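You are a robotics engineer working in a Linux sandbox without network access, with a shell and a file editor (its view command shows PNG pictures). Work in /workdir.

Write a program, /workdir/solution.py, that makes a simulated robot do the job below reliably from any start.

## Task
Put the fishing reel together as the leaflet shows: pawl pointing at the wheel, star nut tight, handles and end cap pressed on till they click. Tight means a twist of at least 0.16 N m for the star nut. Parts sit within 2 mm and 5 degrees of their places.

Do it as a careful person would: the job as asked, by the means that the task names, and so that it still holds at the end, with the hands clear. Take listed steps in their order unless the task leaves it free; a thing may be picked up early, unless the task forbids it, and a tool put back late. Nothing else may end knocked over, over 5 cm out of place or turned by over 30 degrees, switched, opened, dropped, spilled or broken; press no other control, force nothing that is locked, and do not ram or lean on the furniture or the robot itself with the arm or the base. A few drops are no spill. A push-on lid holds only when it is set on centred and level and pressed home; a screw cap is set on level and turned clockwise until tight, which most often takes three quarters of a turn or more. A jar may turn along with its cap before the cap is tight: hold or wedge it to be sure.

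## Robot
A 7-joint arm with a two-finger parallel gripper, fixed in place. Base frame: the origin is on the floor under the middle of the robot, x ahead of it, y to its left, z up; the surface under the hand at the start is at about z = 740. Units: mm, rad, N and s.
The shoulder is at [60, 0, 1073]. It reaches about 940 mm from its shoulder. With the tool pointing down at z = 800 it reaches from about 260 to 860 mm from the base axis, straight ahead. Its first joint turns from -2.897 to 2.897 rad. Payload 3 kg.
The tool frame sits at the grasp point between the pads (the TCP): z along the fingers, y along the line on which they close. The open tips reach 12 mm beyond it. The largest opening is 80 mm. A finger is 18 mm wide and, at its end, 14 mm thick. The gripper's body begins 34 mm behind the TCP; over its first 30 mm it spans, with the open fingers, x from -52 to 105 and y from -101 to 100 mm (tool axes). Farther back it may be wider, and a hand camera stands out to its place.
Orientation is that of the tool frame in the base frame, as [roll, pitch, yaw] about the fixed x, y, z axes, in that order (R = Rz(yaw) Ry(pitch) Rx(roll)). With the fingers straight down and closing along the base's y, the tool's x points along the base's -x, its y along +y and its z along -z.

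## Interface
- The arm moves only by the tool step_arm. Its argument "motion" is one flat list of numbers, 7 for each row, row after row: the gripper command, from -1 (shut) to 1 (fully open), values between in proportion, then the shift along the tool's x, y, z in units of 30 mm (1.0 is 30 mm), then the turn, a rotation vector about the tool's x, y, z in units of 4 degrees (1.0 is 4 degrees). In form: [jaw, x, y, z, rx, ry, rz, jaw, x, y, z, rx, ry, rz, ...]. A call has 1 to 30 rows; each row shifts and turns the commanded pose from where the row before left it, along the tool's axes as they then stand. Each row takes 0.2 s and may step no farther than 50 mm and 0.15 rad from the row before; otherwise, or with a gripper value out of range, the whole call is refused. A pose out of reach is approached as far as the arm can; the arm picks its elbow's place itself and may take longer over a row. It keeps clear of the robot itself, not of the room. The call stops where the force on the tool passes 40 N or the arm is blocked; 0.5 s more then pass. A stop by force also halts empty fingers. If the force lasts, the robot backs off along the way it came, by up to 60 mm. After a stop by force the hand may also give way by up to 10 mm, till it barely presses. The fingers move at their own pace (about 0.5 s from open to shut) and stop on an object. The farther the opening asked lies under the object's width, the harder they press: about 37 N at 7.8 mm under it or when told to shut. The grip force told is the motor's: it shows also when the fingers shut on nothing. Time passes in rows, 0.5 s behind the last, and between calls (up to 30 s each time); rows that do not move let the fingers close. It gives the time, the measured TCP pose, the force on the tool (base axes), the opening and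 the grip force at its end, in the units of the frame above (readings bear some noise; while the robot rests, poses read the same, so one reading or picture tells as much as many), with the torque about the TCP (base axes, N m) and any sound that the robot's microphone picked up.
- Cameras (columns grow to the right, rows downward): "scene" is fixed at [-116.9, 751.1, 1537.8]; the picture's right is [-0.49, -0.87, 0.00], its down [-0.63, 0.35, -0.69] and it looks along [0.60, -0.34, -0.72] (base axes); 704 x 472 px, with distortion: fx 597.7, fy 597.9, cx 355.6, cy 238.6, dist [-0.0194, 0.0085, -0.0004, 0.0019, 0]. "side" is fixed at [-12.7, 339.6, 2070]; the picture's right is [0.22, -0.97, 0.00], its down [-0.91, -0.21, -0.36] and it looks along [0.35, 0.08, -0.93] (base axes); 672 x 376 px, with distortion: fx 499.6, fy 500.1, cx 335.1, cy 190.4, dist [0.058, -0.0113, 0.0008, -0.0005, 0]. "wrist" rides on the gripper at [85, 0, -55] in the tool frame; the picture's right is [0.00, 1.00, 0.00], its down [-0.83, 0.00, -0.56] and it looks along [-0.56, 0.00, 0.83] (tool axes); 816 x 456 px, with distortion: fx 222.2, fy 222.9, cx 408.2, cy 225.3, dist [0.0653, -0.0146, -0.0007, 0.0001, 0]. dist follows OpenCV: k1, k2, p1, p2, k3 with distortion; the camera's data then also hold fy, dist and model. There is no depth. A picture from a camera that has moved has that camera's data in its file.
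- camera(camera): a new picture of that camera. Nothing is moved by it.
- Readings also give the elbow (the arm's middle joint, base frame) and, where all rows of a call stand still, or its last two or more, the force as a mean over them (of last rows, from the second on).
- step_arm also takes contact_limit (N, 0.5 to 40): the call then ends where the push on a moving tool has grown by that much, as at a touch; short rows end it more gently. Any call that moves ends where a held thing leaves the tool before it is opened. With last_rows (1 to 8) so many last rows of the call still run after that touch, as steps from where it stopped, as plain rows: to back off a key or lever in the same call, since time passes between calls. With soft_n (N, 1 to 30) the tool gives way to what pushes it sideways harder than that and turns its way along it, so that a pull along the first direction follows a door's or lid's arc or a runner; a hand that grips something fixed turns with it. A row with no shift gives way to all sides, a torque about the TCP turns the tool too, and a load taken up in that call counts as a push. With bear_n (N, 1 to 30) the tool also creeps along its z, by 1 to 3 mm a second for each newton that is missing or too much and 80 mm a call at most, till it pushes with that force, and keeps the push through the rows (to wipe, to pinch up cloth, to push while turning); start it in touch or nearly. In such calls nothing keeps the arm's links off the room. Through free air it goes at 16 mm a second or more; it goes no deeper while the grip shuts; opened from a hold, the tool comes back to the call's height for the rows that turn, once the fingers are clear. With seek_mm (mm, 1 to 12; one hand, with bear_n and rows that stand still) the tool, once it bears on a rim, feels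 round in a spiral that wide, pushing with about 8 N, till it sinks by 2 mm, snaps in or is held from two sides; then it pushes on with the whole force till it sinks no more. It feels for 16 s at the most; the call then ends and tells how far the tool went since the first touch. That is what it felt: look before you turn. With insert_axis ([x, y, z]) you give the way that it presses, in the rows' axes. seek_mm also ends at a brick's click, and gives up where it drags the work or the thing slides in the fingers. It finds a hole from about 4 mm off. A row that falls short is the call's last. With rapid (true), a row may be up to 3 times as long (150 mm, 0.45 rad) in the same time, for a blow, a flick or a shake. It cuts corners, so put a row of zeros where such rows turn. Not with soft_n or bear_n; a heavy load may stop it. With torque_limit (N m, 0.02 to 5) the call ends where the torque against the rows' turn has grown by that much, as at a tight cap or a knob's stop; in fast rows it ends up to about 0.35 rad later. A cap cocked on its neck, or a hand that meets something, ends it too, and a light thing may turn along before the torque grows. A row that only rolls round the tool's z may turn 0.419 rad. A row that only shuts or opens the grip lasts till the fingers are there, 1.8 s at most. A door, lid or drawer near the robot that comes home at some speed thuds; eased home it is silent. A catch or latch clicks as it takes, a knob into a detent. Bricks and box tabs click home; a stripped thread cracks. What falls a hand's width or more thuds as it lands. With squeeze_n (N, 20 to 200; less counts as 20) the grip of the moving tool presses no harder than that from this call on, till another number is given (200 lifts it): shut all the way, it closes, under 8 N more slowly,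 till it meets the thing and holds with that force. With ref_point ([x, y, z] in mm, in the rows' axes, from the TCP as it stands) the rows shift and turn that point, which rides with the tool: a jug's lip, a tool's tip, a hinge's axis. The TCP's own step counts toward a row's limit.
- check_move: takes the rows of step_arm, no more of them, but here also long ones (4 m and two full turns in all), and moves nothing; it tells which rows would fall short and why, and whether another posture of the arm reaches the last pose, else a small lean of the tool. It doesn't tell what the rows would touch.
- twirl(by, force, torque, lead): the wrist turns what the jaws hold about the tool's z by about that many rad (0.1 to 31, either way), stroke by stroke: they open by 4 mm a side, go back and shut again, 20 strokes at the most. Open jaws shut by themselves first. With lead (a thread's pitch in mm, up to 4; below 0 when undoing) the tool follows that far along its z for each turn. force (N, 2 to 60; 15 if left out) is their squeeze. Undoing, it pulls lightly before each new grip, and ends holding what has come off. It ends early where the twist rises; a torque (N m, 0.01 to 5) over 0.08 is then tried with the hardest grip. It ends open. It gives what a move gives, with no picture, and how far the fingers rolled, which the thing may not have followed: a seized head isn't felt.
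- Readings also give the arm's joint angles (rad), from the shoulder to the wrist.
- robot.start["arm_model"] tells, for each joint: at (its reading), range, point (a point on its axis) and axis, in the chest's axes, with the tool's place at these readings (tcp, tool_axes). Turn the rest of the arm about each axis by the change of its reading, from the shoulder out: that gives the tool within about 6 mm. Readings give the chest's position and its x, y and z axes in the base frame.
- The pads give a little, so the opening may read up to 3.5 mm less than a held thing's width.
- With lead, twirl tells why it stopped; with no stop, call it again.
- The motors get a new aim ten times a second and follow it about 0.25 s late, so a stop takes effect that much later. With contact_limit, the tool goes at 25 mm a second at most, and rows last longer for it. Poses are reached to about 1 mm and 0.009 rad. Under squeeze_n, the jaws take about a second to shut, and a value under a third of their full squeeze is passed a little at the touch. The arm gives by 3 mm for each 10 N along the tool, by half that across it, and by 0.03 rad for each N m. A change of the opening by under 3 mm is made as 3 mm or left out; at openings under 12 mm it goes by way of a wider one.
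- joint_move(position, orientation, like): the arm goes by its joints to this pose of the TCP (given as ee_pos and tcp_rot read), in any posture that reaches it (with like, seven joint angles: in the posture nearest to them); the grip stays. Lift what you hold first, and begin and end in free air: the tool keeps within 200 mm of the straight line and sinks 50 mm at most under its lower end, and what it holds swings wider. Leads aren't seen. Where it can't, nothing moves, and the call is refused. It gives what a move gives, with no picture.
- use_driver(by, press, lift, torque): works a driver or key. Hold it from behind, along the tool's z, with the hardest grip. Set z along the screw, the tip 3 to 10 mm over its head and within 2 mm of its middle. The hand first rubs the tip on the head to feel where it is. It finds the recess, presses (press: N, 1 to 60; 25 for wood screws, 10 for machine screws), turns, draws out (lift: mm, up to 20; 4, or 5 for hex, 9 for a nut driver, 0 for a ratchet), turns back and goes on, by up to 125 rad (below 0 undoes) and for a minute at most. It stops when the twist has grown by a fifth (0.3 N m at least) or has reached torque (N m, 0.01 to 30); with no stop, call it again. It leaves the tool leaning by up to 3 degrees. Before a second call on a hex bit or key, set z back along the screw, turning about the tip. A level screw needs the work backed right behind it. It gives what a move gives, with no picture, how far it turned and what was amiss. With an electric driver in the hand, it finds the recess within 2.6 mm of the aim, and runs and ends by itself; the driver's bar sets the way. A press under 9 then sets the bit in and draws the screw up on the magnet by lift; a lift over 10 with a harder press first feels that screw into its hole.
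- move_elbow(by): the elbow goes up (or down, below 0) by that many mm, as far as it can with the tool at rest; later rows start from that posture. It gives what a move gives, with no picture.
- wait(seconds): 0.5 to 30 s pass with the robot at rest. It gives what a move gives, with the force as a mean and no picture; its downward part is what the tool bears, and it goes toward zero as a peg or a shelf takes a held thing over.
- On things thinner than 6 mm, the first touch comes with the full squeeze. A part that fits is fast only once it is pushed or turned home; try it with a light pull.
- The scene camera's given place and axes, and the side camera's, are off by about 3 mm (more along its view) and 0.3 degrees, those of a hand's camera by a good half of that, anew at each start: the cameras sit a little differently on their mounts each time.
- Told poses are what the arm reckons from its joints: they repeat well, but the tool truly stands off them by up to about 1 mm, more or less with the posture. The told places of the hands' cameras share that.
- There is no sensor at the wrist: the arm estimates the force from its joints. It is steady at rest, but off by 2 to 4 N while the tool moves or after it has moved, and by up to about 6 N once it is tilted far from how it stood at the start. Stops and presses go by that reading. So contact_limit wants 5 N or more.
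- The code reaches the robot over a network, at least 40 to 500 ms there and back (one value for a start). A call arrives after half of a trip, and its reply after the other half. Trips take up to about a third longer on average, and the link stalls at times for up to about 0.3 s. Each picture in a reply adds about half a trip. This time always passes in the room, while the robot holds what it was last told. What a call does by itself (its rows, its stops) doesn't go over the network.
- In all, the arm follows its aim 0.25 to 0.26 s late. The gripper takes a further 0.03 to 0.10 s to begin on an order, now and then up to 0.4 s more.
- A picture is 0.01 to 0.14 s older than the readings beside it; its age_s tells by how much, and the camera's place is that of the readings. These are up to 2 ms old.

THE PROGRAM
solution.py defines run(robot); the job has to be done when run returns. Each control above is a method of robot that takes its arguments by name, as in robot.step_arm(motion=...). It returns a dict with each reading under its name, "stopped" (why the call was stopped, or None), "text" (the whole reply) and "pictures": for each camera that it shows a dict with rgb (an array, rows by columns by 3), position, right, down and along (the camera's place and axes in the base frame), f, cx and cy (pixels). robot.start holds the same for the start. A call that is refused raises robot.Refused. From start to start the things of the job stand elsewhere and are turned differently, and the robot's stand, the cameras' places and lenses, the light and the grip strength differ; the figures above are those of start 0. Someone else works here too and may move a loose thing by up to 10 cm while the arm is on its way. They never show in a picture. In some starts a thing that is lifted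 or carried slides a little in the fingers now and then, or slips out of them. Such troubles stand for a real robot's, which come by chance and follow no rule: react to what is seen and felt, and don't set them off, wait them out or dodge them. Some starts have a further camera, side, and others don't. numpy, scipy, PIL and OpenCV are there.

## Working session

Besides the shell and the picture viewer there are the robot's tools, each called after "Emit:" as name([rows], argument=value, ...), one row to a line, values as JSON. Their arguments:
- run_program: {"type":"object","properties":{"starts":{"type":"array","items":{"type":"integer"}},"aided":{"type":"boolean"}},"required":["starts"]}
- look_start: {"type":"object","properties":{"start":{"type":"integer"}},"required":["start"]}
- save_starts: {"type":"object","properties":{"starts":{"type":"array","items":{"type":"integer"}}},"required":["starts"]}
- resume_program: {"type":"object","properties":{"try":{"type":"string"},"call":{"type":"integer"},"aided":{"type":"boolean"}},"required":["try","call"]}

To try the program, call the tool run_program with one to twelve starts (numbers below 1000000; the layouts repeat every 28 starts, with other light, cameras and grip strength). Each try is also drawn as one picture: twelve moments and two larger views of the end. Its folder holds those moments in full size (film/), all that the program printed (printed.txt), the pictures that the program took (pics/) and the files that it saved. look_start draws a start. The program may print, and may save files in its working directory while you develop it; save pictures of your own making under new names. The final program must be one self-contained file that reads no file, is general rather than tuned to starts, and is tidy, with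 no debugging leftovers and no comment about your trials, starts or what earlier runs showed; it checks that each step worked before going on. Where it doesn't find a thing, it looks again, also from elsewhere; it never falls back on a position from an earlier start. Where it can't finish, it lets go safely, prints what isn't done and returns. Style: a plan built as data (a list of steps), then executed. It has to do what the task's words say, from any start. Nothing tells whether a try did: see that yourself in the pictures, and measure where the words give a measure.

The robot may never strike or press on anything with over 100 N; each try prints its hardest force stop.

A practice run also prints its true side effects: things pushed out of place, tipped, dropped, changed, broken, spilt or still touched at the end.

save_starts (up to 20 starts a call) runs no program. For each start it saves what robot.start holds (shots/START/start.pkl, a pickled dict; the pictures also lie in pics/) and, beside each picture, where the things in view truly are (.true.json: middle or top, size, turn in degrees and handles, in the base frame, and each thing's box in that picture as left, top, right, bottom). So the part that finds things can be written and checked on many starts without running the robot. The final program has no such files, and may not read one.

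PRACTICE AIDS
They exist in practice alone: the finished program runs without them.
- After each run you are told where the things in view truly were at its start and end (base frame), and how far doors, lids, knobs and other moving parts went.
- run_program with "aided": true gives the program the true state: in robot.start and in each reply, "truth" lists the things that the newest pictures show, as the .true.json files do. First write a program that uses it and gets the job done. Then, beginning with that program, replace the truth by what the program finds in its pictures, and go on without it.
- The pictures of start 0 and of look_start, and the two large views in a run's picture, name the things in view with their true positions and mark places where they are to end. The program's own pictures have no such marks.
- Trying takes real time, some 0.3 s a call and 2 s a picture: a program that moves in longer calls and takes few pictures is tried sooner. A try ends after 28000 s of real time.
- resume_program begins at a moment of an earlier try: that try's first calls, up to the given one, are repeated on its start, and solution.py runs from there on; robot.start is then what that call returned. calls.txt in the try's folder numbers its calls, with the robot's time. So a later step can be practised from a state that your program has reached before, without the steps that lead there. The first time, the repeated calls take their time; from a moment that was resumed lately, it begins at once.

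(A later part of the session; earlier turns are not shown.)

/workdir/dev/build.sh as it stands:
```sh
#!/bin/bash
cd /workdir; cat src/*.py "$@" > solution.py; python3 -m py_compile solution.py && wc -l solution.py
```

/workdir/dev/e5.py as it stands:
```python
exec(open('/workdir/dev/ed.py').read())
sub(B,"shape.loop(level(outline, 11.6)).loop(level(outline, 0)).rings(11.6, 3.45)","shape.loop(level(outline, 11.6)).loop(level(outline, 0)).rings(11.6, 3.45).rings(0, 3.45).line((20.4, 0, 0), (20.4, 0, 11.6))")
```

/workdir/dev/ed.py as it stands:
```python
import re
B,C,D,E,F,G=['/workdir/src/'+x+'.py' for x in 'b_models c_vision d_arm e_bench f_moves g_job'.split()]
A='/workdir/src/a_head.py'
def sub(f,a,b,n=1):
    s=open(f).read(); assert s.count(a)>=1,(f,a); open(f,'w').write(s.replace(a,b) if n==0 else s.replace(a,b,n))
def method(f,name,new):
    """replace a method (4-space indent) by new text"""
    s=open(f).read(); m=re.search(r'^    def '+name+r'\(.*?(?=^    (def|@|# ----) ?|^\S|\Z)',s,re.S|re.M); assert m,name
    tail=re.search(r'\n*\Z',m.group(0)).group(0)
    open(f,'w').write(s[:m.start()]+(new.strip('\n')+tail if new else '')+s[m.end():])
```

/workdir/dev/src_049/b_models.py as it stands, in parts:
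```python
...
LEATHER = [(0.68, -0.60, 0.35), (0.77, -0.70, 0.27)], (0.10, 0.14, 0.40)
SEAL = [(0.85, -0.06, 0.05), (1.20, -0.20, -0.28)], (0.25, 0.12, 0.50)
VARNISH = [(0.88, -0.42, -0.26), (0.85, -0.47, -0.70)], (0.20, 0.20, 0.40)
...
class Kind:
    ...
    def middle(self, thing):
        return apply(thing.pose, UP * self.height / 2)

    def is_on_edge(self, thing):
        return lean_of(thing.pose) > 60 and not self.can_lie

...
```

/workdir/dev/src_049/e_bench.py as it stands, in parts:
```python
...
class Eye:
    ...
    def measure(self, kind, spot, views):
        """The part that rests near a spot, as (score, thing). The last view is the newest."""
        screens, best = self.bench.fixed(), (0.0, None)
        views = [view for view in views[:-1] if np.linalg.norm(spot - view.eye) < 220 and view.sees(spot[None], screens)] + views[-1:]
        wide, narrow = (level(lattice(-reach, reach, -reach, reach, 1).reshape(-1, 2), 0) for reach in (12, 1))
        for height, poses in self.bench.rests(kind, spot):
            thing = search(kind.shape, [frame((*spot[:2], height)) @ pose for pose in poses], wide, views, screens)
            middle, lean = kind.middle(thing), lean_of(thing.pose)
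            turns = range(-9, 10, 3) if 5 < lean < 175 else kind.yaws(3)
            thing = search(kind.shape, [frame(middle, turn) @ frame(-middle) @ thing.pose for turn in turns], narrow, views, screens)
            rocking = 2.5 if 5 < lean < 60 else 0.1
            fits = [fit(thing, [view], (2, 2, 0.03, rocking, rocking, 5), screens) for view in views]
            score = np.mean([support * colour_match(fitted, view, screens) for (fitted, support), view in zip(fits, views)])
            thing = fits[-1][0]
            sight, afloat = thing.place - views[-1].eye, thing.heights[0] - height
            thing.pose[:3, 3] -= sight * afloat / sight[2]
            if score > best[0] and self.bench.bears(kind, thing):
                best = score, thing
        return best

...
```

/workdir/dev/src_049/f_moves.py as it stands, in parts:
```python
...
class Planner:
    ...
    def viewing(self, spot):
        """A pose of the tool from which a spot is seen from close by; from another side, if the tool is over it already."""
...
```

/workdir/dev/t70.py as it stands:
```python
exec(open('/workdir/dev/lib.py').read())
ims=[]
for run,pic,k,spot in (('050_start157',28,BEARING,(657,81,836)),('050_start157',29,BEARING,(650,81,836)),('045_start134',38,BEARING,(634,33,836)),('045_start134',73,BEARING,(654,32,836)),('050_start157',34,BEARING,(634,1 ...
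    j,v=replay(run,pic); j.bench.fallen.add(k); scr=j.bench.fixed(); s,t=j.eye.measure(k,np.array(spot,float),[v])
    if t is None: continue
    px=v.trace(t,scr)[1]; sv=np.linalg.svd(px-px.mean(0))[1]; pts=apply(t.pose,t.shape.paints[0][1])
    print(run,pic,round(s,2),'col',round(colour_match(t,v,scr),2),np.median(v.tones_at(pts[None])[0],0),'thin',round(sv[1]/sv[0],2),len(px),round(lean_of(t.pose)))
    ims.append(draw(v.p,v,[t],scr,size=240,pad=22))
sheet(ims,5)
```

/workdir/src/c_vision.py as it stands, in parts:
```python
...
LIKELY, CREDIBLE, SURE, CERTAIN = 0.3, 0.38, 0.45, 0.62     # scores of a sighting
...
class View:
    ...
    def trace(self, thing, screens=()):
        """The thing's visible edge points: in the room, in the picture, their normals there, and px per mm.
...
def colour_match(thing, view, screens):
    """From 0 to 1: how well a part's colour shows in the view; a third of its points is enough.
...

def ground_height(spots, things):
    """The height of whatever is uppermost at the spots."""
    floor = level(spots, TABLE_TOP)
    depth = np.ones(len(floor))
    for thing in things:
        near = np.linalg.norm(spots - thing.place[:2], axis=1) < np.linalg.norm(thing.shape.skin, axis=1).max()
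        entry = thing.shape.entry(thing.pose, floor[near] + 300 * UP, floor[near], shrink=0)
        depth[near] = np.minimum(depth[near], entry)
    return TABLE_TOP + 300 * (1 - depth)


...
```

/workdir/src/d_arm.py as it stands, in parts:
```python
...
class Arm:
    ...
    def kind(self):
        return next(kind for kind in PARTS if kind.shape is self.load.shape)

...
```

```bash
cd /workdir && sed -n 1,290p src/g_job.py
```

```text
# ---------------------------------------------------------------- the job

@dataclass(eq=False)
class Step:
    """Set a part on a post and finish it. seat: the height of its foot over the table when it is home.
    lead_in: how far down the post it goes without a firm push. facing: its yaw on the base, where that matters."""
    part: Kind
    post: str
    seat: float
    finish: str
    lead_in: float
    facing: float = None

    def __str__(self):
        return f'{self.part.name} on the {self.post}'


PLAN = [
    Step(WHEEL, 'spindle', 40, 'slide', lead_in=35),
    Step(PAWL, 'pawl pin', 35.5, 'point', lead_in=6, facing=90),
    Step(BEARING, 'spindle', 50, 'push', lead_in=2.5),
    Step(SPOOL, 'spindle', 54, 'slide', lead_in=65, facing=90),
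    Step(BEARING, 'spindle', 95, 'push', lead_in=2.5),
    Step(WASHER, 'spindle', 103, 'slide', lead_in=30),
    Step(COLLAR, 'spindle', 107, 'slide', lead_in=26),
    Step(NUT, 'spindle', 116, 'tighten', lead_in=10),
    Step(HANDLE, 'right pin', 84, 'click', lead_in=10),
    Step(HANDLE, 'left pin', 84, 'click', lead_in=10),
    Step(CAP, 'spindle', 131, 'click', lead_in=2.5),
]

# Rounds of outlooks over the table: (radius, bearing from the reel's, the tool's yaw from that bearing, tilt).
BEHIND = [(740, 15, -75, -15), (740, -15, 75, -15)]
OUTLOOKS = [
    [(470, -24, 0, -15), (470, 0, 0, -15), (470, 24, 0, -15)],
    [(620, 22, -60, -15), (600, 0, 0, -25), (620, -22, 60, -15)],
    [(420, -45, 0, -30), (410, 0, 0, -30), (420, 45, 0, -30)],
    BEHIND,
]
OUTLOOK_HEIGHT = 290.0
# Where a hole is sought, one try after the other, along the line of sight: the camera is least sure of that.
NUDGES = (0.0, 3.5, -3.5, 0.0)
ATTEMPTS = 8
SEAT_DOUBT = 3.5    # how far above its seat a part that is home may be seen or felt
NUT_TORQUE, NUT_PITCH = 0.3, 1.5


class Job:
    def __init__(self, robot):
        self.arm, self.bench = Arm(robot), Bench()
        self.eye, self.planner = Eye(self.arm, self.bench), Planner(self.arm, self.bench)
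        self.searches = 0

    def needed(self, pose, purpose):
        if pose is None:
            raise Setback(f'no pose for {purpose} is in reach')
        return pose

    def unwind(self):
        """Restores the arm's posture high over the table, where the elbow stands right over the shoulder.
        A wrist that has turned over gets there only pointing outward."""
        arm = self.arm
        if arm.is_wound_up:
            aloft = lifted(self.outlook(heading(arm.place), 600, tilt=0), 80)
            outward = [[np.r_[aloft[:3], arm.pose[3] + wrap(aloft[3] - arm.pose[3]), tilt]] for tilt in (60, 75)]
            route = next((route for route in (self.planner.route(aloft), *outward) if route and arm.can_follow(route)), None)
            if route:
                arm.follow(route)
                arm.unwind(aloft)

    # ---- finding things

    def outlook(self, bearing, radius, turn=0, yaw=0, tilt=-15):
        place = radius * towards_yaw(bearing + turn) + UP * (TABLE_TOP + OUTLOOK_HEIGHT)
        return np.r_[place, bearing + turn + yaw, tilt]

    def look_round(self, bearing, outlooks):
        """Pictures from those of the outlooks that are in reach. Till the table is known, the hand swings round high over it."""
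        arm, views = self.arm, []
        for outlook in outlooks:
            pose = self.outlook(bearing, *outlook)
            swing = np.linspace(heading(arm.place), heading(pose), int(abs(heading(pose) - heading(arm.place)) / 50) + 2)
            route = self.planner.route(pose) if self.bench.leaflet else [*(self.outlook(via, 470) for via in swing[1:-1]), pose]
            if route and arm.can_follow(route):
                arm.follow(route)
                views.append(self.eye.look())
        return views or [self.eye.look()], 700 * towards_yaw(bearing)

    def calibrate(self):
        """Calibrates the camera on the open fingers, if need be against another background."""
        self.arm.grip(80)
        for turn in (-20, 40, -20):
            if self.eye.calibrate():
                return
            self.look_round(heading(self.arm.place) + turn, OUTLOOKS[0][1:2])
        raise Setback('the fingers are not seen')

    def find_base(self, bearing):
        for turn in (0, -35, 35, 70, -70):
            views, middle = self.look_round(bearing + turn, OUTLOOKS[0][1:2])
            base = Chart(views, middle, 700).find_base()
            if base:
                return base
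        raise Setback('the reel base is not seen')

    def survey(self):
        """Finds the base, the rack and the leaflet, and sights the parts."""
        self.calibrate()
        bearing = heading(self.find_base(heading(self.arm.place)).place)
        for outlooks in OUTLOOKS[:3]:
            views, middle = self.look_round(bearing, outlooks)
            if self.eye.find_fixtures(views, middle):
                return self.sight_all(views, middle)
        raise Setback('the base, the rack or the leaflet is not seen')

    def sight_all(self, views, middle):
        """Sights all the parts that are still missing, in these views and from behind. Some are likely to be on the rack."""
        bench = self.bench
        kinds = [kind for kind in PARTS if bench.missing(kind)]
        on_rack = [(LIKELY, kind, Thing(kind.shape, ridge)) for kind, ridge in zip((BEARING, WASHER, BEARING), bench.ridges()) if kind in kinds]
        self.sight(kinds, views + self.look_round(heading(bench.base.place), BEHIND)[0], middle, on_rack)

    def sight(self, kinds, views, middle, hints=()):
        """Notes where parts of these kinds seem to lie: first as many as are missing, then a spare sighting of each.
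        Every sighting is checked from close by before it is used."""
        bench, chart = self.bench, self.eye.chart(views, middle, 600)
        sightings = [(score, kind, thing) for kind in kinds for score, thing in chart.find(kind, 4) if bench.is_free(kind, thing)]
        for kind in kinds:
            bench.loose[kind] = []
        for spare, (score, kind, thing) in itertools.product((0, 1), sorted([*sightings, *hints], key=lambda sighting: -sighting[0])):
            taken = any(old.shape.gap(old.pose, kind.middle(thing)[None]) < 4 for other in kinds for old in bench.loose[other])
            if not taken and len(bench.loose[kind]) < bench.missing(kind) + spare * (score > SURE or len(kinds) == 1):
                bench.loose[kind].append(thing)

    def next_guess(self, kind):
        """Where to look for a part next. Without a sighting, the table is looked over again, each time from elsewhere."""
        bench = self.bench
        while not bench.loose[kind]:
            self.searches += 1
            if self.searches > 2 * len(OUTLOOKS):
                raise Setback(f'no {kind.name} is seen')
            self.sight([kind], *self.look_round(heading(bench.base.place), OUTLOOKS[self.searches % len(OUTLOOKS)]))
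            if kind in (BEARING, WASHER) and not bench.loose[kind]:
                bench.loose[kind].append(Thing(kind.shape, bench.ridges()[1]))
        return bench.loose[kind][0]

    # ---- taking and laying down

    def fetch(self, kind):
        """Ends with a part of this kind held so that it can be mounted. Where grasps keep failing, all parts are sought afresh."""
        arm, planner, measured, views = self.arm, self.planner, None, []
        if len(planner.failed) % 3 == 2:
            self.sight_all(*self.look_round(heading(self.bench.base.place), OUTLOOKS[0]))
        for _ in range(24):
            thing = self.next_guess(kind)
            arm.opening = kind.width + PLAY
            grasp = planner.grasp(kind, thing, True)
            mountable = grasp is not None
            grasp = grasp if mountable else planner.grasp(kind, thing, False)
            if thing is measured and grasp is None:
                self.free(kind, thing)
            elif thing is measured and (len(views) > 3 or np.abs(arm.pose - lifted(grasp, HOVER)).max() < 9):
                self.take(kind, thing, grasp)
                if mountable:
                    return
                self.lay_down()
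            else:
                views = views if thing is measured else []
                outlook = planner.viewing(kind.middle(thing)) if grasp is None else lifted(grasp, HOVER)
                measured = self.examine(kind, thing, outlook, views)
        raise Setback(f'no {kind.name} could be taken')

    def examine(self, kind, guess, outlook, views):
        """Replaces a guess by the part that is seen there from the outlook, if there is one. A part that has fallen may
        lie in any way: it is judged by all the views of it, and by one from another side where the first leaves doubt."""
        bench, score, thing = self.bench, 0.0, guess
        while outlook is not None:
            self.planner.travel(outlook)
            views.append(self.eye.look())
            score, thing = self.eye.locate(kind, thing, views if kind in bench.fallen else views[-1:])
            doubtful = kind in bench.fallen and len(views) == 1 and LIKELY - 0.05 < score < CERTAIN
            outlook = self.planner.viewing(kind.middle(thing)) if doubtful else None
        bench.loose[kind].remove(guess)
        if score < CREDIBLE:
            return None
        bench.note(kind, thing)
        return thing

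    def free(self, kind, thing):
        """Tips or shifts a part that cannot be taken by its sides as it lies."""
        planner = self.planner
        tipping = kind.is_on_edge(thing) and planner.tipping(kind, thing)
        if tipping:
            return self.tip_over(kind, thing, *tipping)
        pinch = planner.pinch(kind, thing)
        self.arm.opening = 0.0
        dragging = (pinch is None or len(planner.failed) > 1) and planner.dragging(kind, thing)
        if dragging:
            return self.drag(kind, thing, *dragging)
        if pinch is None:
            self.bench.loose[kind].remove(thing)
            raise Setback(f'the {kind.name} is out of reach')
        self.take(kind, thing, pinch, planner.span(thing, pinch))
        return self.lay_down()

    def drag(self, kind, thing, pose, way):
        """Draws a hemmed-in part into the open, with the fingertips on its top."""
        arm = self.arm
        self.planner.travel(lifted(pose, 8))
        arm.settle(lifted(pose, 6))
        arm.shift(-9 * UP, stride=1, contact_limit=LIGHT_TOUCH)
        arm.draw(way)
        arm.shift(UP * 30)
        self.bench.loose[kind][0] = Thing(kind.shape, frame(way) @ thing.pose)

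    def tip_over(self, kind, thing, grasp, brink):
        """Lets a part that stands on its side tip flat off the rack's edge."""
        self.take(kind, thing, grasp, kind.height)
        self.set_down(brink, kind.height + 2 * PLAY)

    def take(self, kind, thing, grasp, span=None):
        """Closes the fingers on a part and lifts it. For a thin one they first feel their way right down.
        span: its width between the pads, if it is not taken by its sides."""
        arm, width = self.arm, span or kind.width
        least = min(kind.width, kind.height) if span else width
        arm.opening = width + PLAY
        self.planner.travel(lifted(grasp, HOVER))
        self.planner.failed.append(grasp)
        arm.follow([lifted(grasp, 22)], stride=20)
        if not arm.shift(grasp[:3] - arm.place, stride=5, contact_limit=10) and arm.place[2] > grasp[2] + 2.5:
            raise Setback(f'the fingers landed on something beside the {kind.name}')
        arm.settle(grasp, within=0.8)
        if grasp[2] > apply(thing.pose, UP * kind.hold)[2] + 1.5 and not span:
            arm.shift(-5 * UP, stride=1, contact_limit=LIGHT_TOUCH)
        if not arm.shut() or not least - 5 < arm.width < width + 3:
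            arm.grip(width + PLAY)
            raise Setback(f'the fingers did not close on the {kind.name}')
        pose = np.linalg.inv(arm.tool) @ thing.pose
        if not span:
            squared = Rotation.align_vectors([pose[:3, 2] * [1, 0, 1]], [pose[:3, 2]])[0].as_matrix()
            pose[:3, :3], pose[1, 3] = squared @ pose[:3, :3], 0
        arm.load = Thing(kind.shape, pose)
        self.bench.taken(kind, thing)
        arm.shift(UP * 20, stride=10)
        self.planner.failed.clear()

    def lay_down(self):
        arm = self.arm
        self.set_down(self.needed(self.planner.parking(), f'laying the {arm.kind.name} down'), max(arm.kind.width, arm.width) + PLAY)

    def set_down(self, pose, opening):
        self.planner.travel(lifted(pose, 22))
        self.arm.settle(lifted(pose, 22), within=0.6)
        self.let_go(26, opening)

    def let_go(self, depth, opening):
        """Lowers the held part till it touches, by that depth at most, and leaves it there."""
        arm = self.arm
        arm.shift(-depth * UP, stride=2, contact_limit=LIGHT_TOUCH)
        self.bench.note(arm.kind, arm.held)
        arm.grip(opening)
        arm.shift(UP * 30)

    def check_beneath(self, step):
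        """Before the step's part covers them, goes over the parts that a falling thing may have turned."""
        bench = self.bench
        if step.part in bench.fallen and np.linalg.norm(self.next_guess(step.part).place - bench.base.place) < 170:
            self.fetch(step.part)
            self.lay_down()
        for earlier in PLAN[:PLAN.index(step)]:
            if bench.fallen and earlier.facing is not None:
                self.perform(earlier, stray=(earlier.part, bench.post(earlier)))

    def make_room(self, step):
        """Shifts the parts that the step's part would shut in once it is mounted."""
        bench = self.bench
        seated = Thing(step.part.shape, frame(bench.seat(step), bench.base.yaw + step.facing))
        for kind in dict.fromkeys(later.part for later in PLAN[PLAN.index(step) + 1:]):
            for thing in [thing for thing in bench.loose[kind] if np.linalg.norm(thing.place - bench.base.place) < 200]:
                bench.mount(step, seated)
                shut_in = self.planner.grasp(kind, thing, True) is None and self.planner.grasp(kind, thing, False) is None
                bench.unmount(step)
                if shut_in:
                    bench.loose[kind].sort(key=lambda other: other is not thing)
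                    self.fetch(kind)
                    self.lay_down()

    # ---- mounting
```

```bash
cd /workdir && sed -n 290,540p src/g_job.py
```

```text
    def line_up(self, step):
        """Holds the part upright over its post and measures both; gives the tool's yaw for setting it on."""
        arm, bench, planner = self.arm, self.bench, self.planner
        for _ in range(3):
            yaw = self.needed(planner.mounting(step), f'setting the {step}')[3]
            planner.travel(planner.holding_at(bench.post(step) + 22 * UP, yaw))
            view = self.eye.look()
            if not self.eye.measure_load(view) or lean_of(arm.held.pose) > 25:
                break
            self.eye.refit_base(view)
            if lean_of(arm.held.pose) < 5:
                return yaw
        raise Setback('the part has swung round between the fingers')

    def set_on(self, step):
        """Lowers the held part onto its post and lets it go: once it is round the post, or will not lift off it again."""
        arm, bench, planner = self.arm, self.bench, self.planner
        for nudge in NUDGES:
            if step.post in HANDLE_PINS:
                self.measure_spool()
            yaw = self.line_up(step)
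            arm.settle(planner.holding_at(bench.post(step) + nudge * towards_yaw(yaw) + 5 * UP, yaw))
            self.thread(step, planner.lowest(step, planner.holding_at(bench.seat(step) - 2 * UP, yaw))[2])
            if arm.snapped or self.is_threaded(step) or not self.lift_off(step):
                bench.mount(step, arm.held)
                arm.grip(step.part.width + PLAY)
                arm.shift(UP * 35)
                return
        raise Setback('the part does not go on')

    def thread(self, step, lowest):
        """Lets the held part down gently, to that height of the tool at most. Where it lands, the hole is felt for.
        A part that the post stops cannot be above it, whatever was measured."""
        arm = self.arm
        arm.snapped = False
        if arm.shift(-11 * UP, stride=1, contact_limit=LIGHT_TOUCH):
            arm.shift((lowest - arm.place[2]) * UP, stride=2.5, contact_limit=LIGHT_TOUCH)
        arm.load.pose[:3, 3] += np.clip(self.sunk(step), -2.5, 0) * UP @ arm.tool[:3, :3]
        caught = self.sunk(step) < step.lead_in and arm.seek()
        if (caught or self.sunk(step) > 1.8) and self.sunk(step) < 6:
            arm.shift(-10 * UP, stride=1, contact_limit=2.5 * LIGHT_TOUCH)

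    def is_threaded(self, step):
        """Whether the held part has gone down round its post, and not beside it."""
        if self.sunk(step) < min(step.lead_in, 10):
            return False
        seen = self.eye.measure_load(self.eye.look())
        held = self.arm.held
        return seen and lean_of(held.pose) < 14 and np.linalg.norm((held.place - self.bench.post(step))[:2]) < 6

    def lift_off(self, step):
        """Raises the held part over its post again; tells whether it came."""
        return self.arm.shift(UP * (self.sunk(step) + 15), stride=3, contact_limit=FIRM_PUSH - 7)

    def sunk(self, step):
        """How far down its post the held part is."""
        return self.bench.post(step)[2] - self.arm.held.place[2]

    def inspect(self, step):
        """How far the step's part is above its seat."""
        thing = self.eye.inspect(step, self.eye.look()) or self.look_at_post(step)
        if thing is None:
            raise Setback('the part is not on its post')
        return thing.place[2] - self.bench.seat(step)[2]

    def look_at(self, spot):
        if not self.arm.load:
            self.arm.opening = 60.0
        self.planner.travel(self.needed(self.planner.viewing(spot + UP), 'looking at the reel'))
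        return self.eye.look()

    def look_at_post(self, step):
        if step.post in HANDLE_PINS:
            self.measure_spool()
        return self.eye.inspect(step, self.look_at(self.bench.post(step)))

    def measure_spool(self):
        """How far the spool is turned from its place. It is looked at from one side after the other, till two measurements agree."""
        bench = self.bench
        for _ in range(4):
            before = bench.turn_of(bench.spool_step, 180)
            view = self.look_at(apply(bench.base.pose, SPINDLE_TOP))
            self.eye.refit_base(view)
            if self.eye.refit_spool(view) and abs(bench.turn_of(bench.spool_step, 180) - before) < 1.5:
                break
        return bench.turn_of(bench.spool_step, 180)

    def press(self, step, height, beyond=3.0):
        """Pushes the part's top down to a height with the fingertips, and on till it snaps or bears a firm push,
        but no farther than so much beyond. Gives how far above that height they stopped."""
        arm, bench = self.arm, self.bench
        pose = self.needed(self.planner.pressing(step, height), f'pressing the {step}')
        above = lifted(pose, max(bench.post(step)[2], bench.on_reel(step).place[2] + step.part.height) + 7 - height)
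        self.planner.travel(above)
        arm.settle(above, within=0.6)
        rest = arm.force[2]
        arm.shift(pose[:3] - arm.place, stride=3, contact_limit=FIRM_PUSH - 7)
        for _ in range(80):
            enough = FIRM_PUSH if arm.place[2] > pose[2] + 0.5 else FIRM_PUSH - 6
            if arm.snapped or arm.force[2] - rest > enough or arm.place[2] < pose[2] - beyond or not arm.shift(-2 * UP):
                break
        short = arm.place[2] - pose[2]
        arm.shift((above[2] - arm.place[2] + 30) * UP)
        return short

    def slide(self, step):
        """Sees that the part has slid home by itself, and pushes it there if it has not."""
        if self.inspect(step) > SEAT_DOUBT:
            self.push(step)

    def push(self, step):
        """Pushes the part down to its seat and feels that it is there."""
        home = self.bench.seat(step)[2] + step.part.height
        under_palm = self.bench.post(step)[2] - PALM_ROOM - 12
        above_seat = self.inspect(step)
        self.arm.opening = ASTRIDE if step.post == 'spindle' else 0.0
        if step.post == 'spindle' and home < under_palm < home + above_seat - 15:
            self.press(step, under_palm, beyond=-13)
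        short = self.press(step, home)
        if short > SEAT_DOUBT or (short < -2 and self.inspect(step) > SEAT_DOUBT):
            raise Setback('the part does not go down to its seat')

    def point(self, step):
        """Turns the part on its pin till it faces the right way. What one turn falls short by is added to the next."""
        arm, bench, lost = self.arm, self.bench, 0.0
        self.slide(step)
        for good_enough in (2.5, 2.5, 2.5, 3, 3.5, 4, 4):
            facing, miss = bench.base.yaw + step.facing, -bench.turn_of(step, 360)
            if abs(miss) < good_enough:
                return
            yaw = arm.yaws_at(bench.seat(step), [facing - np.clip(miss, -20, 20)])[0]
            grasp = np.r_[bench.seat(step) + UP * step.part.hold, yaw, step.part.tilts[1]]
            arm.opening = step.part.width + 2 * PLAY
            self.planner.travel(lifted(grasp, 25))
            arm.settle(grasp)
            arm.shut()
            arm.follow([arm.pose + [0, 0, 0, np.clip(miss + lost, -35, 35), 0]])
            arm.grip(step.part.width + PLAY)
            arm.shift(UP * 35)
            self.inspect(step)
            if abs(miss) < 15:
                lost = np.clip(lost - bench.turn_of(step, 360), -8, 8)
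        raise Setback('the part does not point the right way')

    def tighten(self, step):
        """Turns the nut down its thread till it bears the twist."""
        arm, bench = self.arm, self.bench
        self.inspect(step)
        nut = bench.on_reel(step)
        yaw = bench.base.yaw + wrap(nut.yaw - bench.base.yaw, step.part.period)
        grasp = np.r_[bench.post(step)[:2], nut.place[2] + step.part.hold, yaw, 0]
        arm.opening = step.part.width + PLAY
        self.planner.travel(lifted(grasp, 25))
        arm.settle(grasp)
        tight = any('rose to the torque' in arm.twirl(by=4 * np.pi, force=15, torque=NUT_TORQUE, lead=NUT_PITCH) for _ in range(5))
        arm.shift(UP * 40)
        if not tight or self.inspect(step) > SEAT_DOUBT:
            raise Setback('the nut is not tight')

    def click(self, step):
        """Presses the part on till it is heard to click, and feels and sees that it is there."""
        self.inspect(step)
        self.arm.opening = 0.0
        short = self.press(step, self.bench.seat(step)[2] + step.part.height)
        self.inspect(step)
        if short > SEAT_DOUBT or not self.arm.snapped:
            raise Setback('the part has not clicked home')
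        self.bench.seated(step)
        self.crank([other for other in self.bench.home if other.post in HANDLE_PINS][-1])

    def crank(self, step):
        """Turns the spool back by the step's handle, where it has crept round."""
        arm, bench = self.arm, self.bench
        for _ in range(4):
            turn = self.measure_spool()
            if abs(turn) < 2.5:
                return
            arm.opening = step.part.width + PLAY
            spot = bench.seat(step) + UP * step.part.hold
            options = [(0, np.r_[spot, yaw, 0]) for yaw in arm.yaws_at(spot, range(0, 360, 15))]
            grasp = self.needed(self.planner.roomiest(options, arm.opening, bench.cloud(step), spot[2] - 12), 'turning the spool')
            self.planner.travel(lifted(grasp, 30))
            arm.settle(grasp)
            arm.shut()
            arm.follow([np.r_[apply(frame(bench.base.place, back), arm.place - bench.base.place), grasp[3:]]
                        for back in np.linspace(0, -turn, int(abs(turn) / 4) + 2)[1:]], stride=2)
            arm.grip(step.part.width + PLAY)
            arm.shift(UP * 45)
        raise Setback('the spool does not stay turned as the leaflet shows')

    # ---- carrying the plan out

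    def perform(self, step, stray=None):
        """Carries out one step. stray: a part that has left the hand, and the place near which it must be."""
        arm, bench = self.arm, self.bench
        arm.snapped = False
        for _ in range(ATTEMPTS):
            self.searches = 0
            try:
                self.unwind()
                if arm.load:
                    self.lay_down()
                if not (stray and self.look_at_post(step)):
                    if stray:
                        bench.dropped(*stray)
                    stray = None
                    if step.part is SPOOL:
                        self.make_room(step)
                        self.check_beneath(step)
                    self.fetch(step.part)
                    self.unwind()
                    self.set_on(step)
                    stray = step.part, bench.post(step)
                getattr(self, step.finish)(step)
                return bench.seated(step)
            except Setback as setback:
                print(f'{step}: {setback}')
                if isinstance(setback, Slip):
                    stray = setback.kind, setback.place
        raise Setback(f'gave up after {ATTEMPTS} attempts')

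    def withdraw(self):
        """Lays down what is still held, on a free spot or else right where it is, and takes the hand away."""
        arm = self.arm
        for attempt in range(ATTEMPTS):
            try:
                if arm.load and attempt < ATTEMPTS // 2:
                    self.lay_down()
                elif arm.load:
                    self.let_go(arm.held.heights[0] - TABLE_TOP + 4, arm.kind.width + PLAY)
                if self.bench.base:
                    self.planner.travel(self.outlook(heading(self.bench.base.place), 470))
                return
            except Setback as setback:
                print(f'withdrawing: {setback}')


def run(robot):
    job, steps = Job(robot), list(PLAN)
    try:
        job.survey()
        while steps:
            job.perform(steps[0])
            steps.pop(0)
    except Exception as trouble:
        print(f'Stopped: {trouble!r}')
    job.withdraw()
    print('Not done: ' + ', '.join(map(str, steps)) if steps else 'The reel is put together.')
```

```bash
cd /workdir && export OMP_NUM_THREADS=1 && cat dev/lib.py && cat dev/t59.py dev/t60.py && time python3 dev/t70.py
```

```text
import sys,glob; sys.path.insert(0,'/workdir/dev')
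from util import loadpic,save,start,truth,tri,onplane,ortho
import json,pickle,time
exec(''.join(open(f).read() for f in sorted(glob.glob(__import__('os').environ.get('SRC','/workdir/src')+'/*.py'))))
np.set_printoptions(precision=2,suppress=True,linewidth=160)
def toolof(p):
    """tool frame from a wrist picture's told camera"""
    A=np.array([p['right'],p['down'],p['along']]); 
    C=np.array([[0,1,0],[-np.cos(CA),0,-np.sin(CA)],[-np.sin(CA),0,np.cos(CA)]])
    T=np.eye(4); T[:3,:3]=A.T@C; T[:3,3]=np.array(p['position'])-T[:3,:3]@[85,0,-55]; return T
CA=np.arctan2(.5619,.8272)
def draw(p,view,things,screens=(),k=4,pad=14,size=None):
    px=[view.trace(t,screens)[1] for t in things]; allp=np.concatenate(px)
    if not len(allp): allp=view.project(things[0].place[None])
    c=(allp.min(0)+allp.max(0))/2; h=(allp.max(0)-allp.min(0)).max()/2+pad
    size=size or int(2*h*k); k=size/(2*h)
    M=np.array([[-k,0,size/2+k*c[0]],[0,-k,size/2+k*c[1]]])
    im=cv2.warpAffine(p['rgb'],M,(size,size),flags=cv2.INTER_CUBIC)
    for q in allp@M[:,:2].T+M[:,2]: cv2.circle(im,(int(q[0]*16),int(q[1]*16)),18,(255,0,255),-1,cv2.LINE_AA,4)
    return im
def sheet(ims,cols,name='viz/a.png'):
    ims=list(ims)
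    while len(ims)%cols: ims.append(ims[0]*0)
    save('/workdir/'+name,np.vstack([np.hstack(ims[i:i+cols]) for i in range(0,len(ims),cols)]))
_cal={}
def calib(s):
    if s not in _cal:
        st=start(s); p=st['pictures']['wrist']; T=np.eye(4); T[:3,:3]=Rotation.from_euler('xyz',st['tcp_rot']).as_matrix(); T[:3,3]=st['ee_pos']
        v=View(p); G=np.stack(np.meshgrid(*[np.arange(-5.6,5.7,.7)]*3),-1).reshape(-1,3)
        t,q=fit(search(pad_shape(80),[T],G,[v]),[v],(5,5,5,.01,.01,.01)); _cal[s]=v.axes@(T[:3,3]-t.place)
    return _cal[s]
def getview(run,n,opening=80):
    d=glob.glob(f'/workdir/runs/{run}' if '_' in run else f'/workdir/runs/{run}_*')[0]; s=int(d.split('start')[-1])
    p=loadpic(f'{d}/pics/{n:03d}_wrist.png'); v=View(p,[Thing(hand_shape(opening),toolof(p))],calib(s)); v.p=p; return v
def dataset(run,tags=None):
    """yields (start, meta entry, view, base pose)"""
    for d in sorted(glob.glob(f'/workdir/runs/{run}_*')):
        s=int(d.split('start')[-1]); meta=pickle.load(open(d+'/meta.pkl','rb')); S=[m for m in meta if m['tag']=='S'][0]
        c,sn=np.cos(np.radians(S['yaw'])),np.sin(np.radians(S['yaw'])); R=np.array([[c,-sn],[sn,c]]); pos=R@((R.T@S['S']/10).round()*10)
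        files=sorted(glob.glob(d+'/pics/*_wrist.png'))[1:]
        for f,m in zip(files,[m for m in meta if m['tag']!='S']):
            if tags and m['tag'] not in tags: continue
            p=loadpic(f); T=np.eye(4); T[:3,:3]=Rotation.from_euler('xyz',m['rot']).as_matrix(); T[:3,3]=m['ee']; m['T']=T
            v=View(p,[Thing(hand_shape(80),T)],calib(s)); v.p=p
            v.table_tone=tone(s)
            yield s,m,v,frame((*pos,740),S['yaw'])
def tune(build,x0,items,name='',sig=.7,rot=.01):
    x=np.array(x0,float); k=len(x); D=[np.zeros(4) for _ in items]
    for reach in (3,2.5,2,1.5,1.25,1.25):
        sh=build(x); shs=[build(x+1e-5*e) for e in np.eye(k)]
        H=np.eye(k)*.02; b=(x0-x)*.02; keep=[]; R=[]
        for (pose0,v,scr),d in zip(items,D):
            pose=frame(d[:3])@pose0@frame(yaw=d[3]); X,Tn=sh.edges(pose,v.eye); seen=v.sees(X,[Thing(sh,pose),*scr])
            if seen.sum()<5: keep.append(None); continue
            X,Tn=X[seen],Tn[seen]; px=v.project(X); al=unit(v.project(X+.1*Tn)-px); n=np.c_[-al[:,1],al[:,0]]
            off,cl=nearest_edges(v,px,n,reach); w=cl**2/(1+(off/(.3*reach))**2)
            J=np.zeros((len(X),k))
            for i,s2 in enumerate(shs):
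                Y=s2.edges(pose,v.eye)[0]
                if len(Y)==len(seen): J[:,i]=((v.project(Y[seen])-px)*n).sum(1)/1e-5
            K=np.array([((v.project(X+.01*e)-px)*n).sum(1)/.01 for e in np.eye(3)]+[((v.project(X+1e-4*np.cross(pose[:3,2],X-pose[:3,3]))-px)*n).sum(1)/1e-4*np.pi/180]).T
            P=np.diag(1/np.array([sig,sig,sig*.7,rot])**2); A=K.T@(K*w[:,None])+P; Bm=K.T@(J*w[:,None]); g=K.T@(w*off)-P@d
            H+=J.T@(J*w[:,None])-Bm.T@np.linalg.solve(A,Bm); b+=J.T@(w*off)-Bm.T@np.linalg.solve(A,g); keep.append((A,Bm,g)); R.append(off[cl>.35])
        dx=np.linalg.solve(H,b); x=x+dx
        for d,kk in zip(D,keep):
            if kk: d+=np.linalg.solve(kk[0],kk[2]-kk[1]@dx)
    print(name,x,'res',round(np.median(np.abs(np.concatenate(R))),2),'pose sd',np.std(D,0),np.mean(D,0)); return x
HEIGHT=dict(wheel=10,bearing=8,washer=4,collar=9,pawl=12,nut=13,cap=18,spool=47,handle=31)
def truepose(t):
    k=t['name'].split()[-1]; c=np.array(t['centre'],float)
    if k=='handle': return frame((*c[:2],751.3),t['yaw'],88.5)@frame((0,0,-15.5))
    z=755 if k in('bearing','washer') else 740
    if k=='pawl': return frame((*c[:2],z),t['yaw']-180)@frame((-6.5,0,0))
    return frame((*c[:2],z),t['yaw'])
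def nearest_truth(m):
    c=[t for t in m['truth'] if m['tag'] in t['name']]
    return min(c,key=lambda t:np.hypot(*(np.array(t['centre'][:2])-m['ee'][:2]))) if c else None
def tone(s): return View(start(s)['pictures']['wrist']).find_table_tone()

KN={k.name:k for k in PARTS}
class FakeArm(Arm):
    def __init__(s,r):
        s.reading=r['reading']; s.opening=r['opening']; s.shoulder=np.array([60,0,1073.]); s.snapped=False
        s.load=r['load'] and Thing(KN[r['load'][0]].shape,r['load'][1])
    def can_follow(s,poses): return True
    def picture(s): return s.pic
def replay(run,pic=None,rec=None):
    """job at the moment of that picture, and its view"""
    d=glob.glob(f'/workdir/runs/{run}')[0]
    r=rec or [r for r in pickle.load(open(d+'/rec.pkl','rb')) if r['tag']=='look' and r['pic']==pic][0]
    j=Job.__new__(Job); j.arm=FakeArm(r); b=j.bench=Bench(); j.eye=Eye(j.arm,b); j.planner=Planner(j.arm,b); j.r=r
    if r['base'] is not None:
        b.base,b.rack,b.leaflet=(Thing(k.shape,r[n]) for k,n in ((BASE,'base'),(RACK,'rack'),(LEAFLET,'leaflet')))
    b.table_outline=r['outline']; b.loose={KN[n]:[Thing(KN[n].shape,p) for p in v] for n,v in r['loose'].items()}; b.mounted={PLAN[i]:p for i,p in r['mounted'].items()}
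    j.eye.shift,j.eye.table_tone=r['shift'],r['tone']; b.home=[PLAN[i] for i in r.get('home',range(r['step'] or 0))]; b.fallen={KN[n] for n in r.get('fallen',[])}; j.eye.base_fits=r.get('fits',3)
    f=sorted(glob.glob(d+'/pics/*_wrist.png'),key=lambda f:int(f.split('/')[-1].split('_')[0]))[r['pic']]
    j.arm.pic=loadpic(f); v=j.eye.look(); v.p=j.arm.pic; j.step=PLAN[r['step']] if r['step'] is not None else None
    return j,v
def recs(run): return pickle.load(open(glob.glob(f'/workdir/runs/{run}')[0]+'/rec.pkl','rb'))
exec(open('/workdir/dev/lib.py').read())
import re
out={}; FITS=[]; _fit=fit
def fit(*a,**k):
    o=_fit(*a,**k); FITS.append(o[1]); return o
for d in sorted(glob.glob('/workdir/runs/037_*'))[::int(sys.argv[2])]:
    run=d.split('/')[-1]; R={r['pic']:r for r in recs(run) if r['tag']=='look'}; done=set()
    for l in open(d+'/log.txt'):
        m=re.search(r'p(\d+) \d+s +(measure|load prior|inspect|spool) (.*)',l)
        if m and len(sys.argv)>3 and m[2]!=sys.argv[3]: continue
        if not m or (m[1],m[2]) in done or int(m[1]) not in R: continue
        done.add((m[1],m[2])); j,v=replay(run,rec=R[int(m[1])]); b=j.bench; key=(run,int(m[1]),m[2])
        if m[2]=='measure':
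            k=[k for k in PARTS if m[3].startswith(k.name)][0]
            q=re.search(r'\[([^\]]+)\]',m[3])
            if not q: continue
            s,t=j.eye.measure(k,np.array(q[1].split(),float)+[3,-2,0],[v]); out[key]=(k.name,s,t and t.pose)
        elif m[2]=='load prior':
            j.eye.measure_load(v); out[key]=(j.arm.kind.name,FITS[-2],j.arm.held.pose); j.eye.refit_base(v); out[(run,int(m[1]),'base')]=('base',FITS[-1],b.base.pose)
        elif m[2]=='inspect':
            t=j.eye.inspect(j.step,v); out[key]=(j.step.part.name,FITS[-1],t and t.pose)
        else:
            j.eye.refit_base(v); j.eye.refit_spool(v); out[key]=('spool',max(FITS[-2:]),b.on_reel(b.spool_step).pose)
pickle.dump(out,open(sys.argv[1],'wb'))
import pickle,numpy as np,sys
a,b=(pickle.load(open(f,'rb')) for f in sys.argv[1:3]); G={}
for k in a:
    if k in b: G.setdefault((k[2],a[k][0]),[]).append((k,a[k],b[k]))
for g,L in sorted(G.items()):
    sa,sb=np.array([[x[1][1],x[2][1]] for x in L]).T; ok=[x for x in L if x[1][2] is not None and x[2][2] is not None]
    d=np.array([np.linalg.norm(x[1][2][:3,3]-x[2][2][:3,3]) for x in ok]); y=np.array([np.degrees(np.arccos(np.clip(x[1][2][:3,0]@x[2][2][:3,0],-1,1))) for x in ok])
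    print(f'{g[0][:7]:7} {g[1][-7:]:7} n{len(L):3} sup {np.median(sa):.2f}>{np.median(sb):.2f} min {sa.min():.2f}>{sb.min():.2f} d {np.median(d):.2f}/{d.max():.2f} yaw {np.median(y):.1f}/{y.max():.1f}',[(x[0][0][-3:],x[0][1],x[2][2] is not None) for x in L if (x[1][2] is None)!=(x[2][2] is None)] or '')
050_start157 28 0.64 col 1.0 [ 0.58 -0.07 -0.05] thin 0.11 26 87
050_start157 29 0.56 col 1.0 [ 0.58 -0.08 -0.08] thin 0.09 34 88
045_start134 38 0.5 col 1.0 [ 0.58 -0.13  0.24] thin 0.07 37 88
045_start134 73 0.71 col 1.0 [ 0.65 -0.13  0.03] thin 0.07 36 88
050_start157 34 0.25 col 0.48 [ 1.3  -0.32 -1.06] thin 0.96 193 0
050_start157 41 0.85 col 1.0 [ 1.03 -0.16 -0.74] thin 0.95 194 0
050_start157 42 0.41 col 0.7 [ 1.22 -0.32 -0.94] thin 0.69 189 0
045_start134 55 0.29 col 0.48 [ 0.39 -0.04 -0.17] thin 0.02 34 87
045_start134 56 0.25 col 0.37 [ 0.37 -0.06 -0.46] thin 0.0 28 87
050_start166 15 0.27 col 1.0 [ 1.56 -0.19 -0.63] thin 0.94 80 87
real	0m12.809s
user	0m13.046s
sys	0m0.180s
```

```bash
cd /workdir && export OMP_NUM_THREADS=1 && rm -rf dev/src_052 && cp -r src dev/src_052 && python3 - <<'E'
exec(open('dev/ed.py').read())
sub(C,'''def ground_height(spots, things):''','''def breadth(thing, view, screens):
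    """From 0.5 to 1: edges that lie along one line in the picture, as any stray edge does, count half."""
    pixels = view.trace(thing, screens)[1]
    if len(pixels) < 3:
        return 0.5
    length, width = np.linalg.svd(pixels - pixels.mean(0), compute_uv=False)
    return np.interp(width / length, (0.1, 0.3), (0.5, 1))


def ground_height(spots, things):''')
sub(E,'''            score = np.mean([support * colour_match(fitted, view, screens) for (fitted, support), view in zip(fits, views)])
''','''            score = np.mean([support * colour_match(fitted, view, screens) * breadth(fitted, view, screens)
                             for (fitted, support), view in zip(fits, views)])
''')
sub(G,'''            doubtful = kind in bench.fallen and len(views) == 1 and LIKELY - 0.05 < score < CERTAIN
            outlook = self.planner.viewing(kind.middle(thing)) if doubtful else None
''','''            doubtful = LIKELY - 0.05 < score < CERTAIN or (score > LIKELY / 3 and kind.is_on_edge(thing))
            again = doubtful and kind in bench.fallen and len(views) == 1
            outlook = self.planner.viewing(kind.middle(thing)) if again else None
''')
sub(B,"SEAL = [(0.85, -0.06, 0.05), (1.20, -0.20, -0.28)]","SEAL = [(0.85, -0.06, 0.05), (1.20, -0.20, -0.28), (1.30, -0.28, -0.95)]")
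E
python3 dev/t70.py; (SRC=/workdir/dev/src_052 python3 dev/t59.py /tmp/a.pkl 2 measure & python3 dev/t59.py /tmp/b.pkl 2 measure; wait); python3 dev/t60.py /tmp/a.pkl /tmp/b.pkl
```

```text
050_start157 28 0.33 col 1.0 [ 0.58 -0.07 -0.05] thin 0.11 26 87
050_start157 29 0.28 col 1.0 [ 0.58 -0.08 -0.08] thin 0.09 34 88
045_start134 38 0.25 col 1.0 [ 0.58 -0.13  0.24] thin 0.07 37 88
045_start134 73 0.36 col 1.0 [ 0.65 -0.13  0.03] thin 0.07 36 88
050_start157 34 0.52 col 1.0 [ 1.3  -0.32 -1.06] thin 0.96 193 0
050_start157 41 0.85 col 1.0 [ 1.03 -0.16 -0.74] thin 0.95 194 0
050_start157 42 0.59 col 1.0 [ 1.22 -0.32 -0.94] thin 0.69 189 0
045_start134 55 0.15 col 0.48 [ 0.39 -0.04 -0.17] thin 0.02 34 87
045_start134 56 0.13 col 0.37 [ 0.37 -0.06 -0.46] thin 0.0 28 87
050_start166 15 0.27 col 1.0 [ 1.56 -0.19 -0.63] thin 0.94 80 87
measure bearing n 19 sup 0.89>0.89 min 0.56>0.61 d 0.00/0.00 yaw 0.0/0.0 
measure k wheel n  7 sup 0.66>0.66 min 0.59>0.59 d 0.00/0.00 yaw 0.0/0.0 
measure collar  n  6 sup 0.89>0.89 min 0.75>0.75 d 0.00/0.00 yaw 0.0/0.0 
measure end cap n  6 sup 0.77>0.77 min 0.68>0.68 d 0.00/0.00 yaw 0.0/0.0 
measure handle  n 19 sup 0.70>0.70 min 0.06>0.06 d 0.00/0.00 yaw 0.0/0.0 
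measure pawl    n 11 sup 0.81>0.81 min 0.72>0.72 d 0.00/0.00 yaw 0.0/0.0 
measure spool   n  7 sup 0.83>0.83 min 0.48>0.48 d 0.00/0.00 yaw 0.0/0.0 
measure tar nut n  6 sup 0.95>0.95 min 0.93>0.93 d 0.00/0.00 yaw 0.0/0.0 
measure washer  n  7 sup 0.81>0.81 min 0.77>0.77 d 0.00/0.00 yaw 0.0/0.0 
```

```bash
cd /workdir && dev/build.sh dev/debug.py
```

```text
1984 solution.py
```

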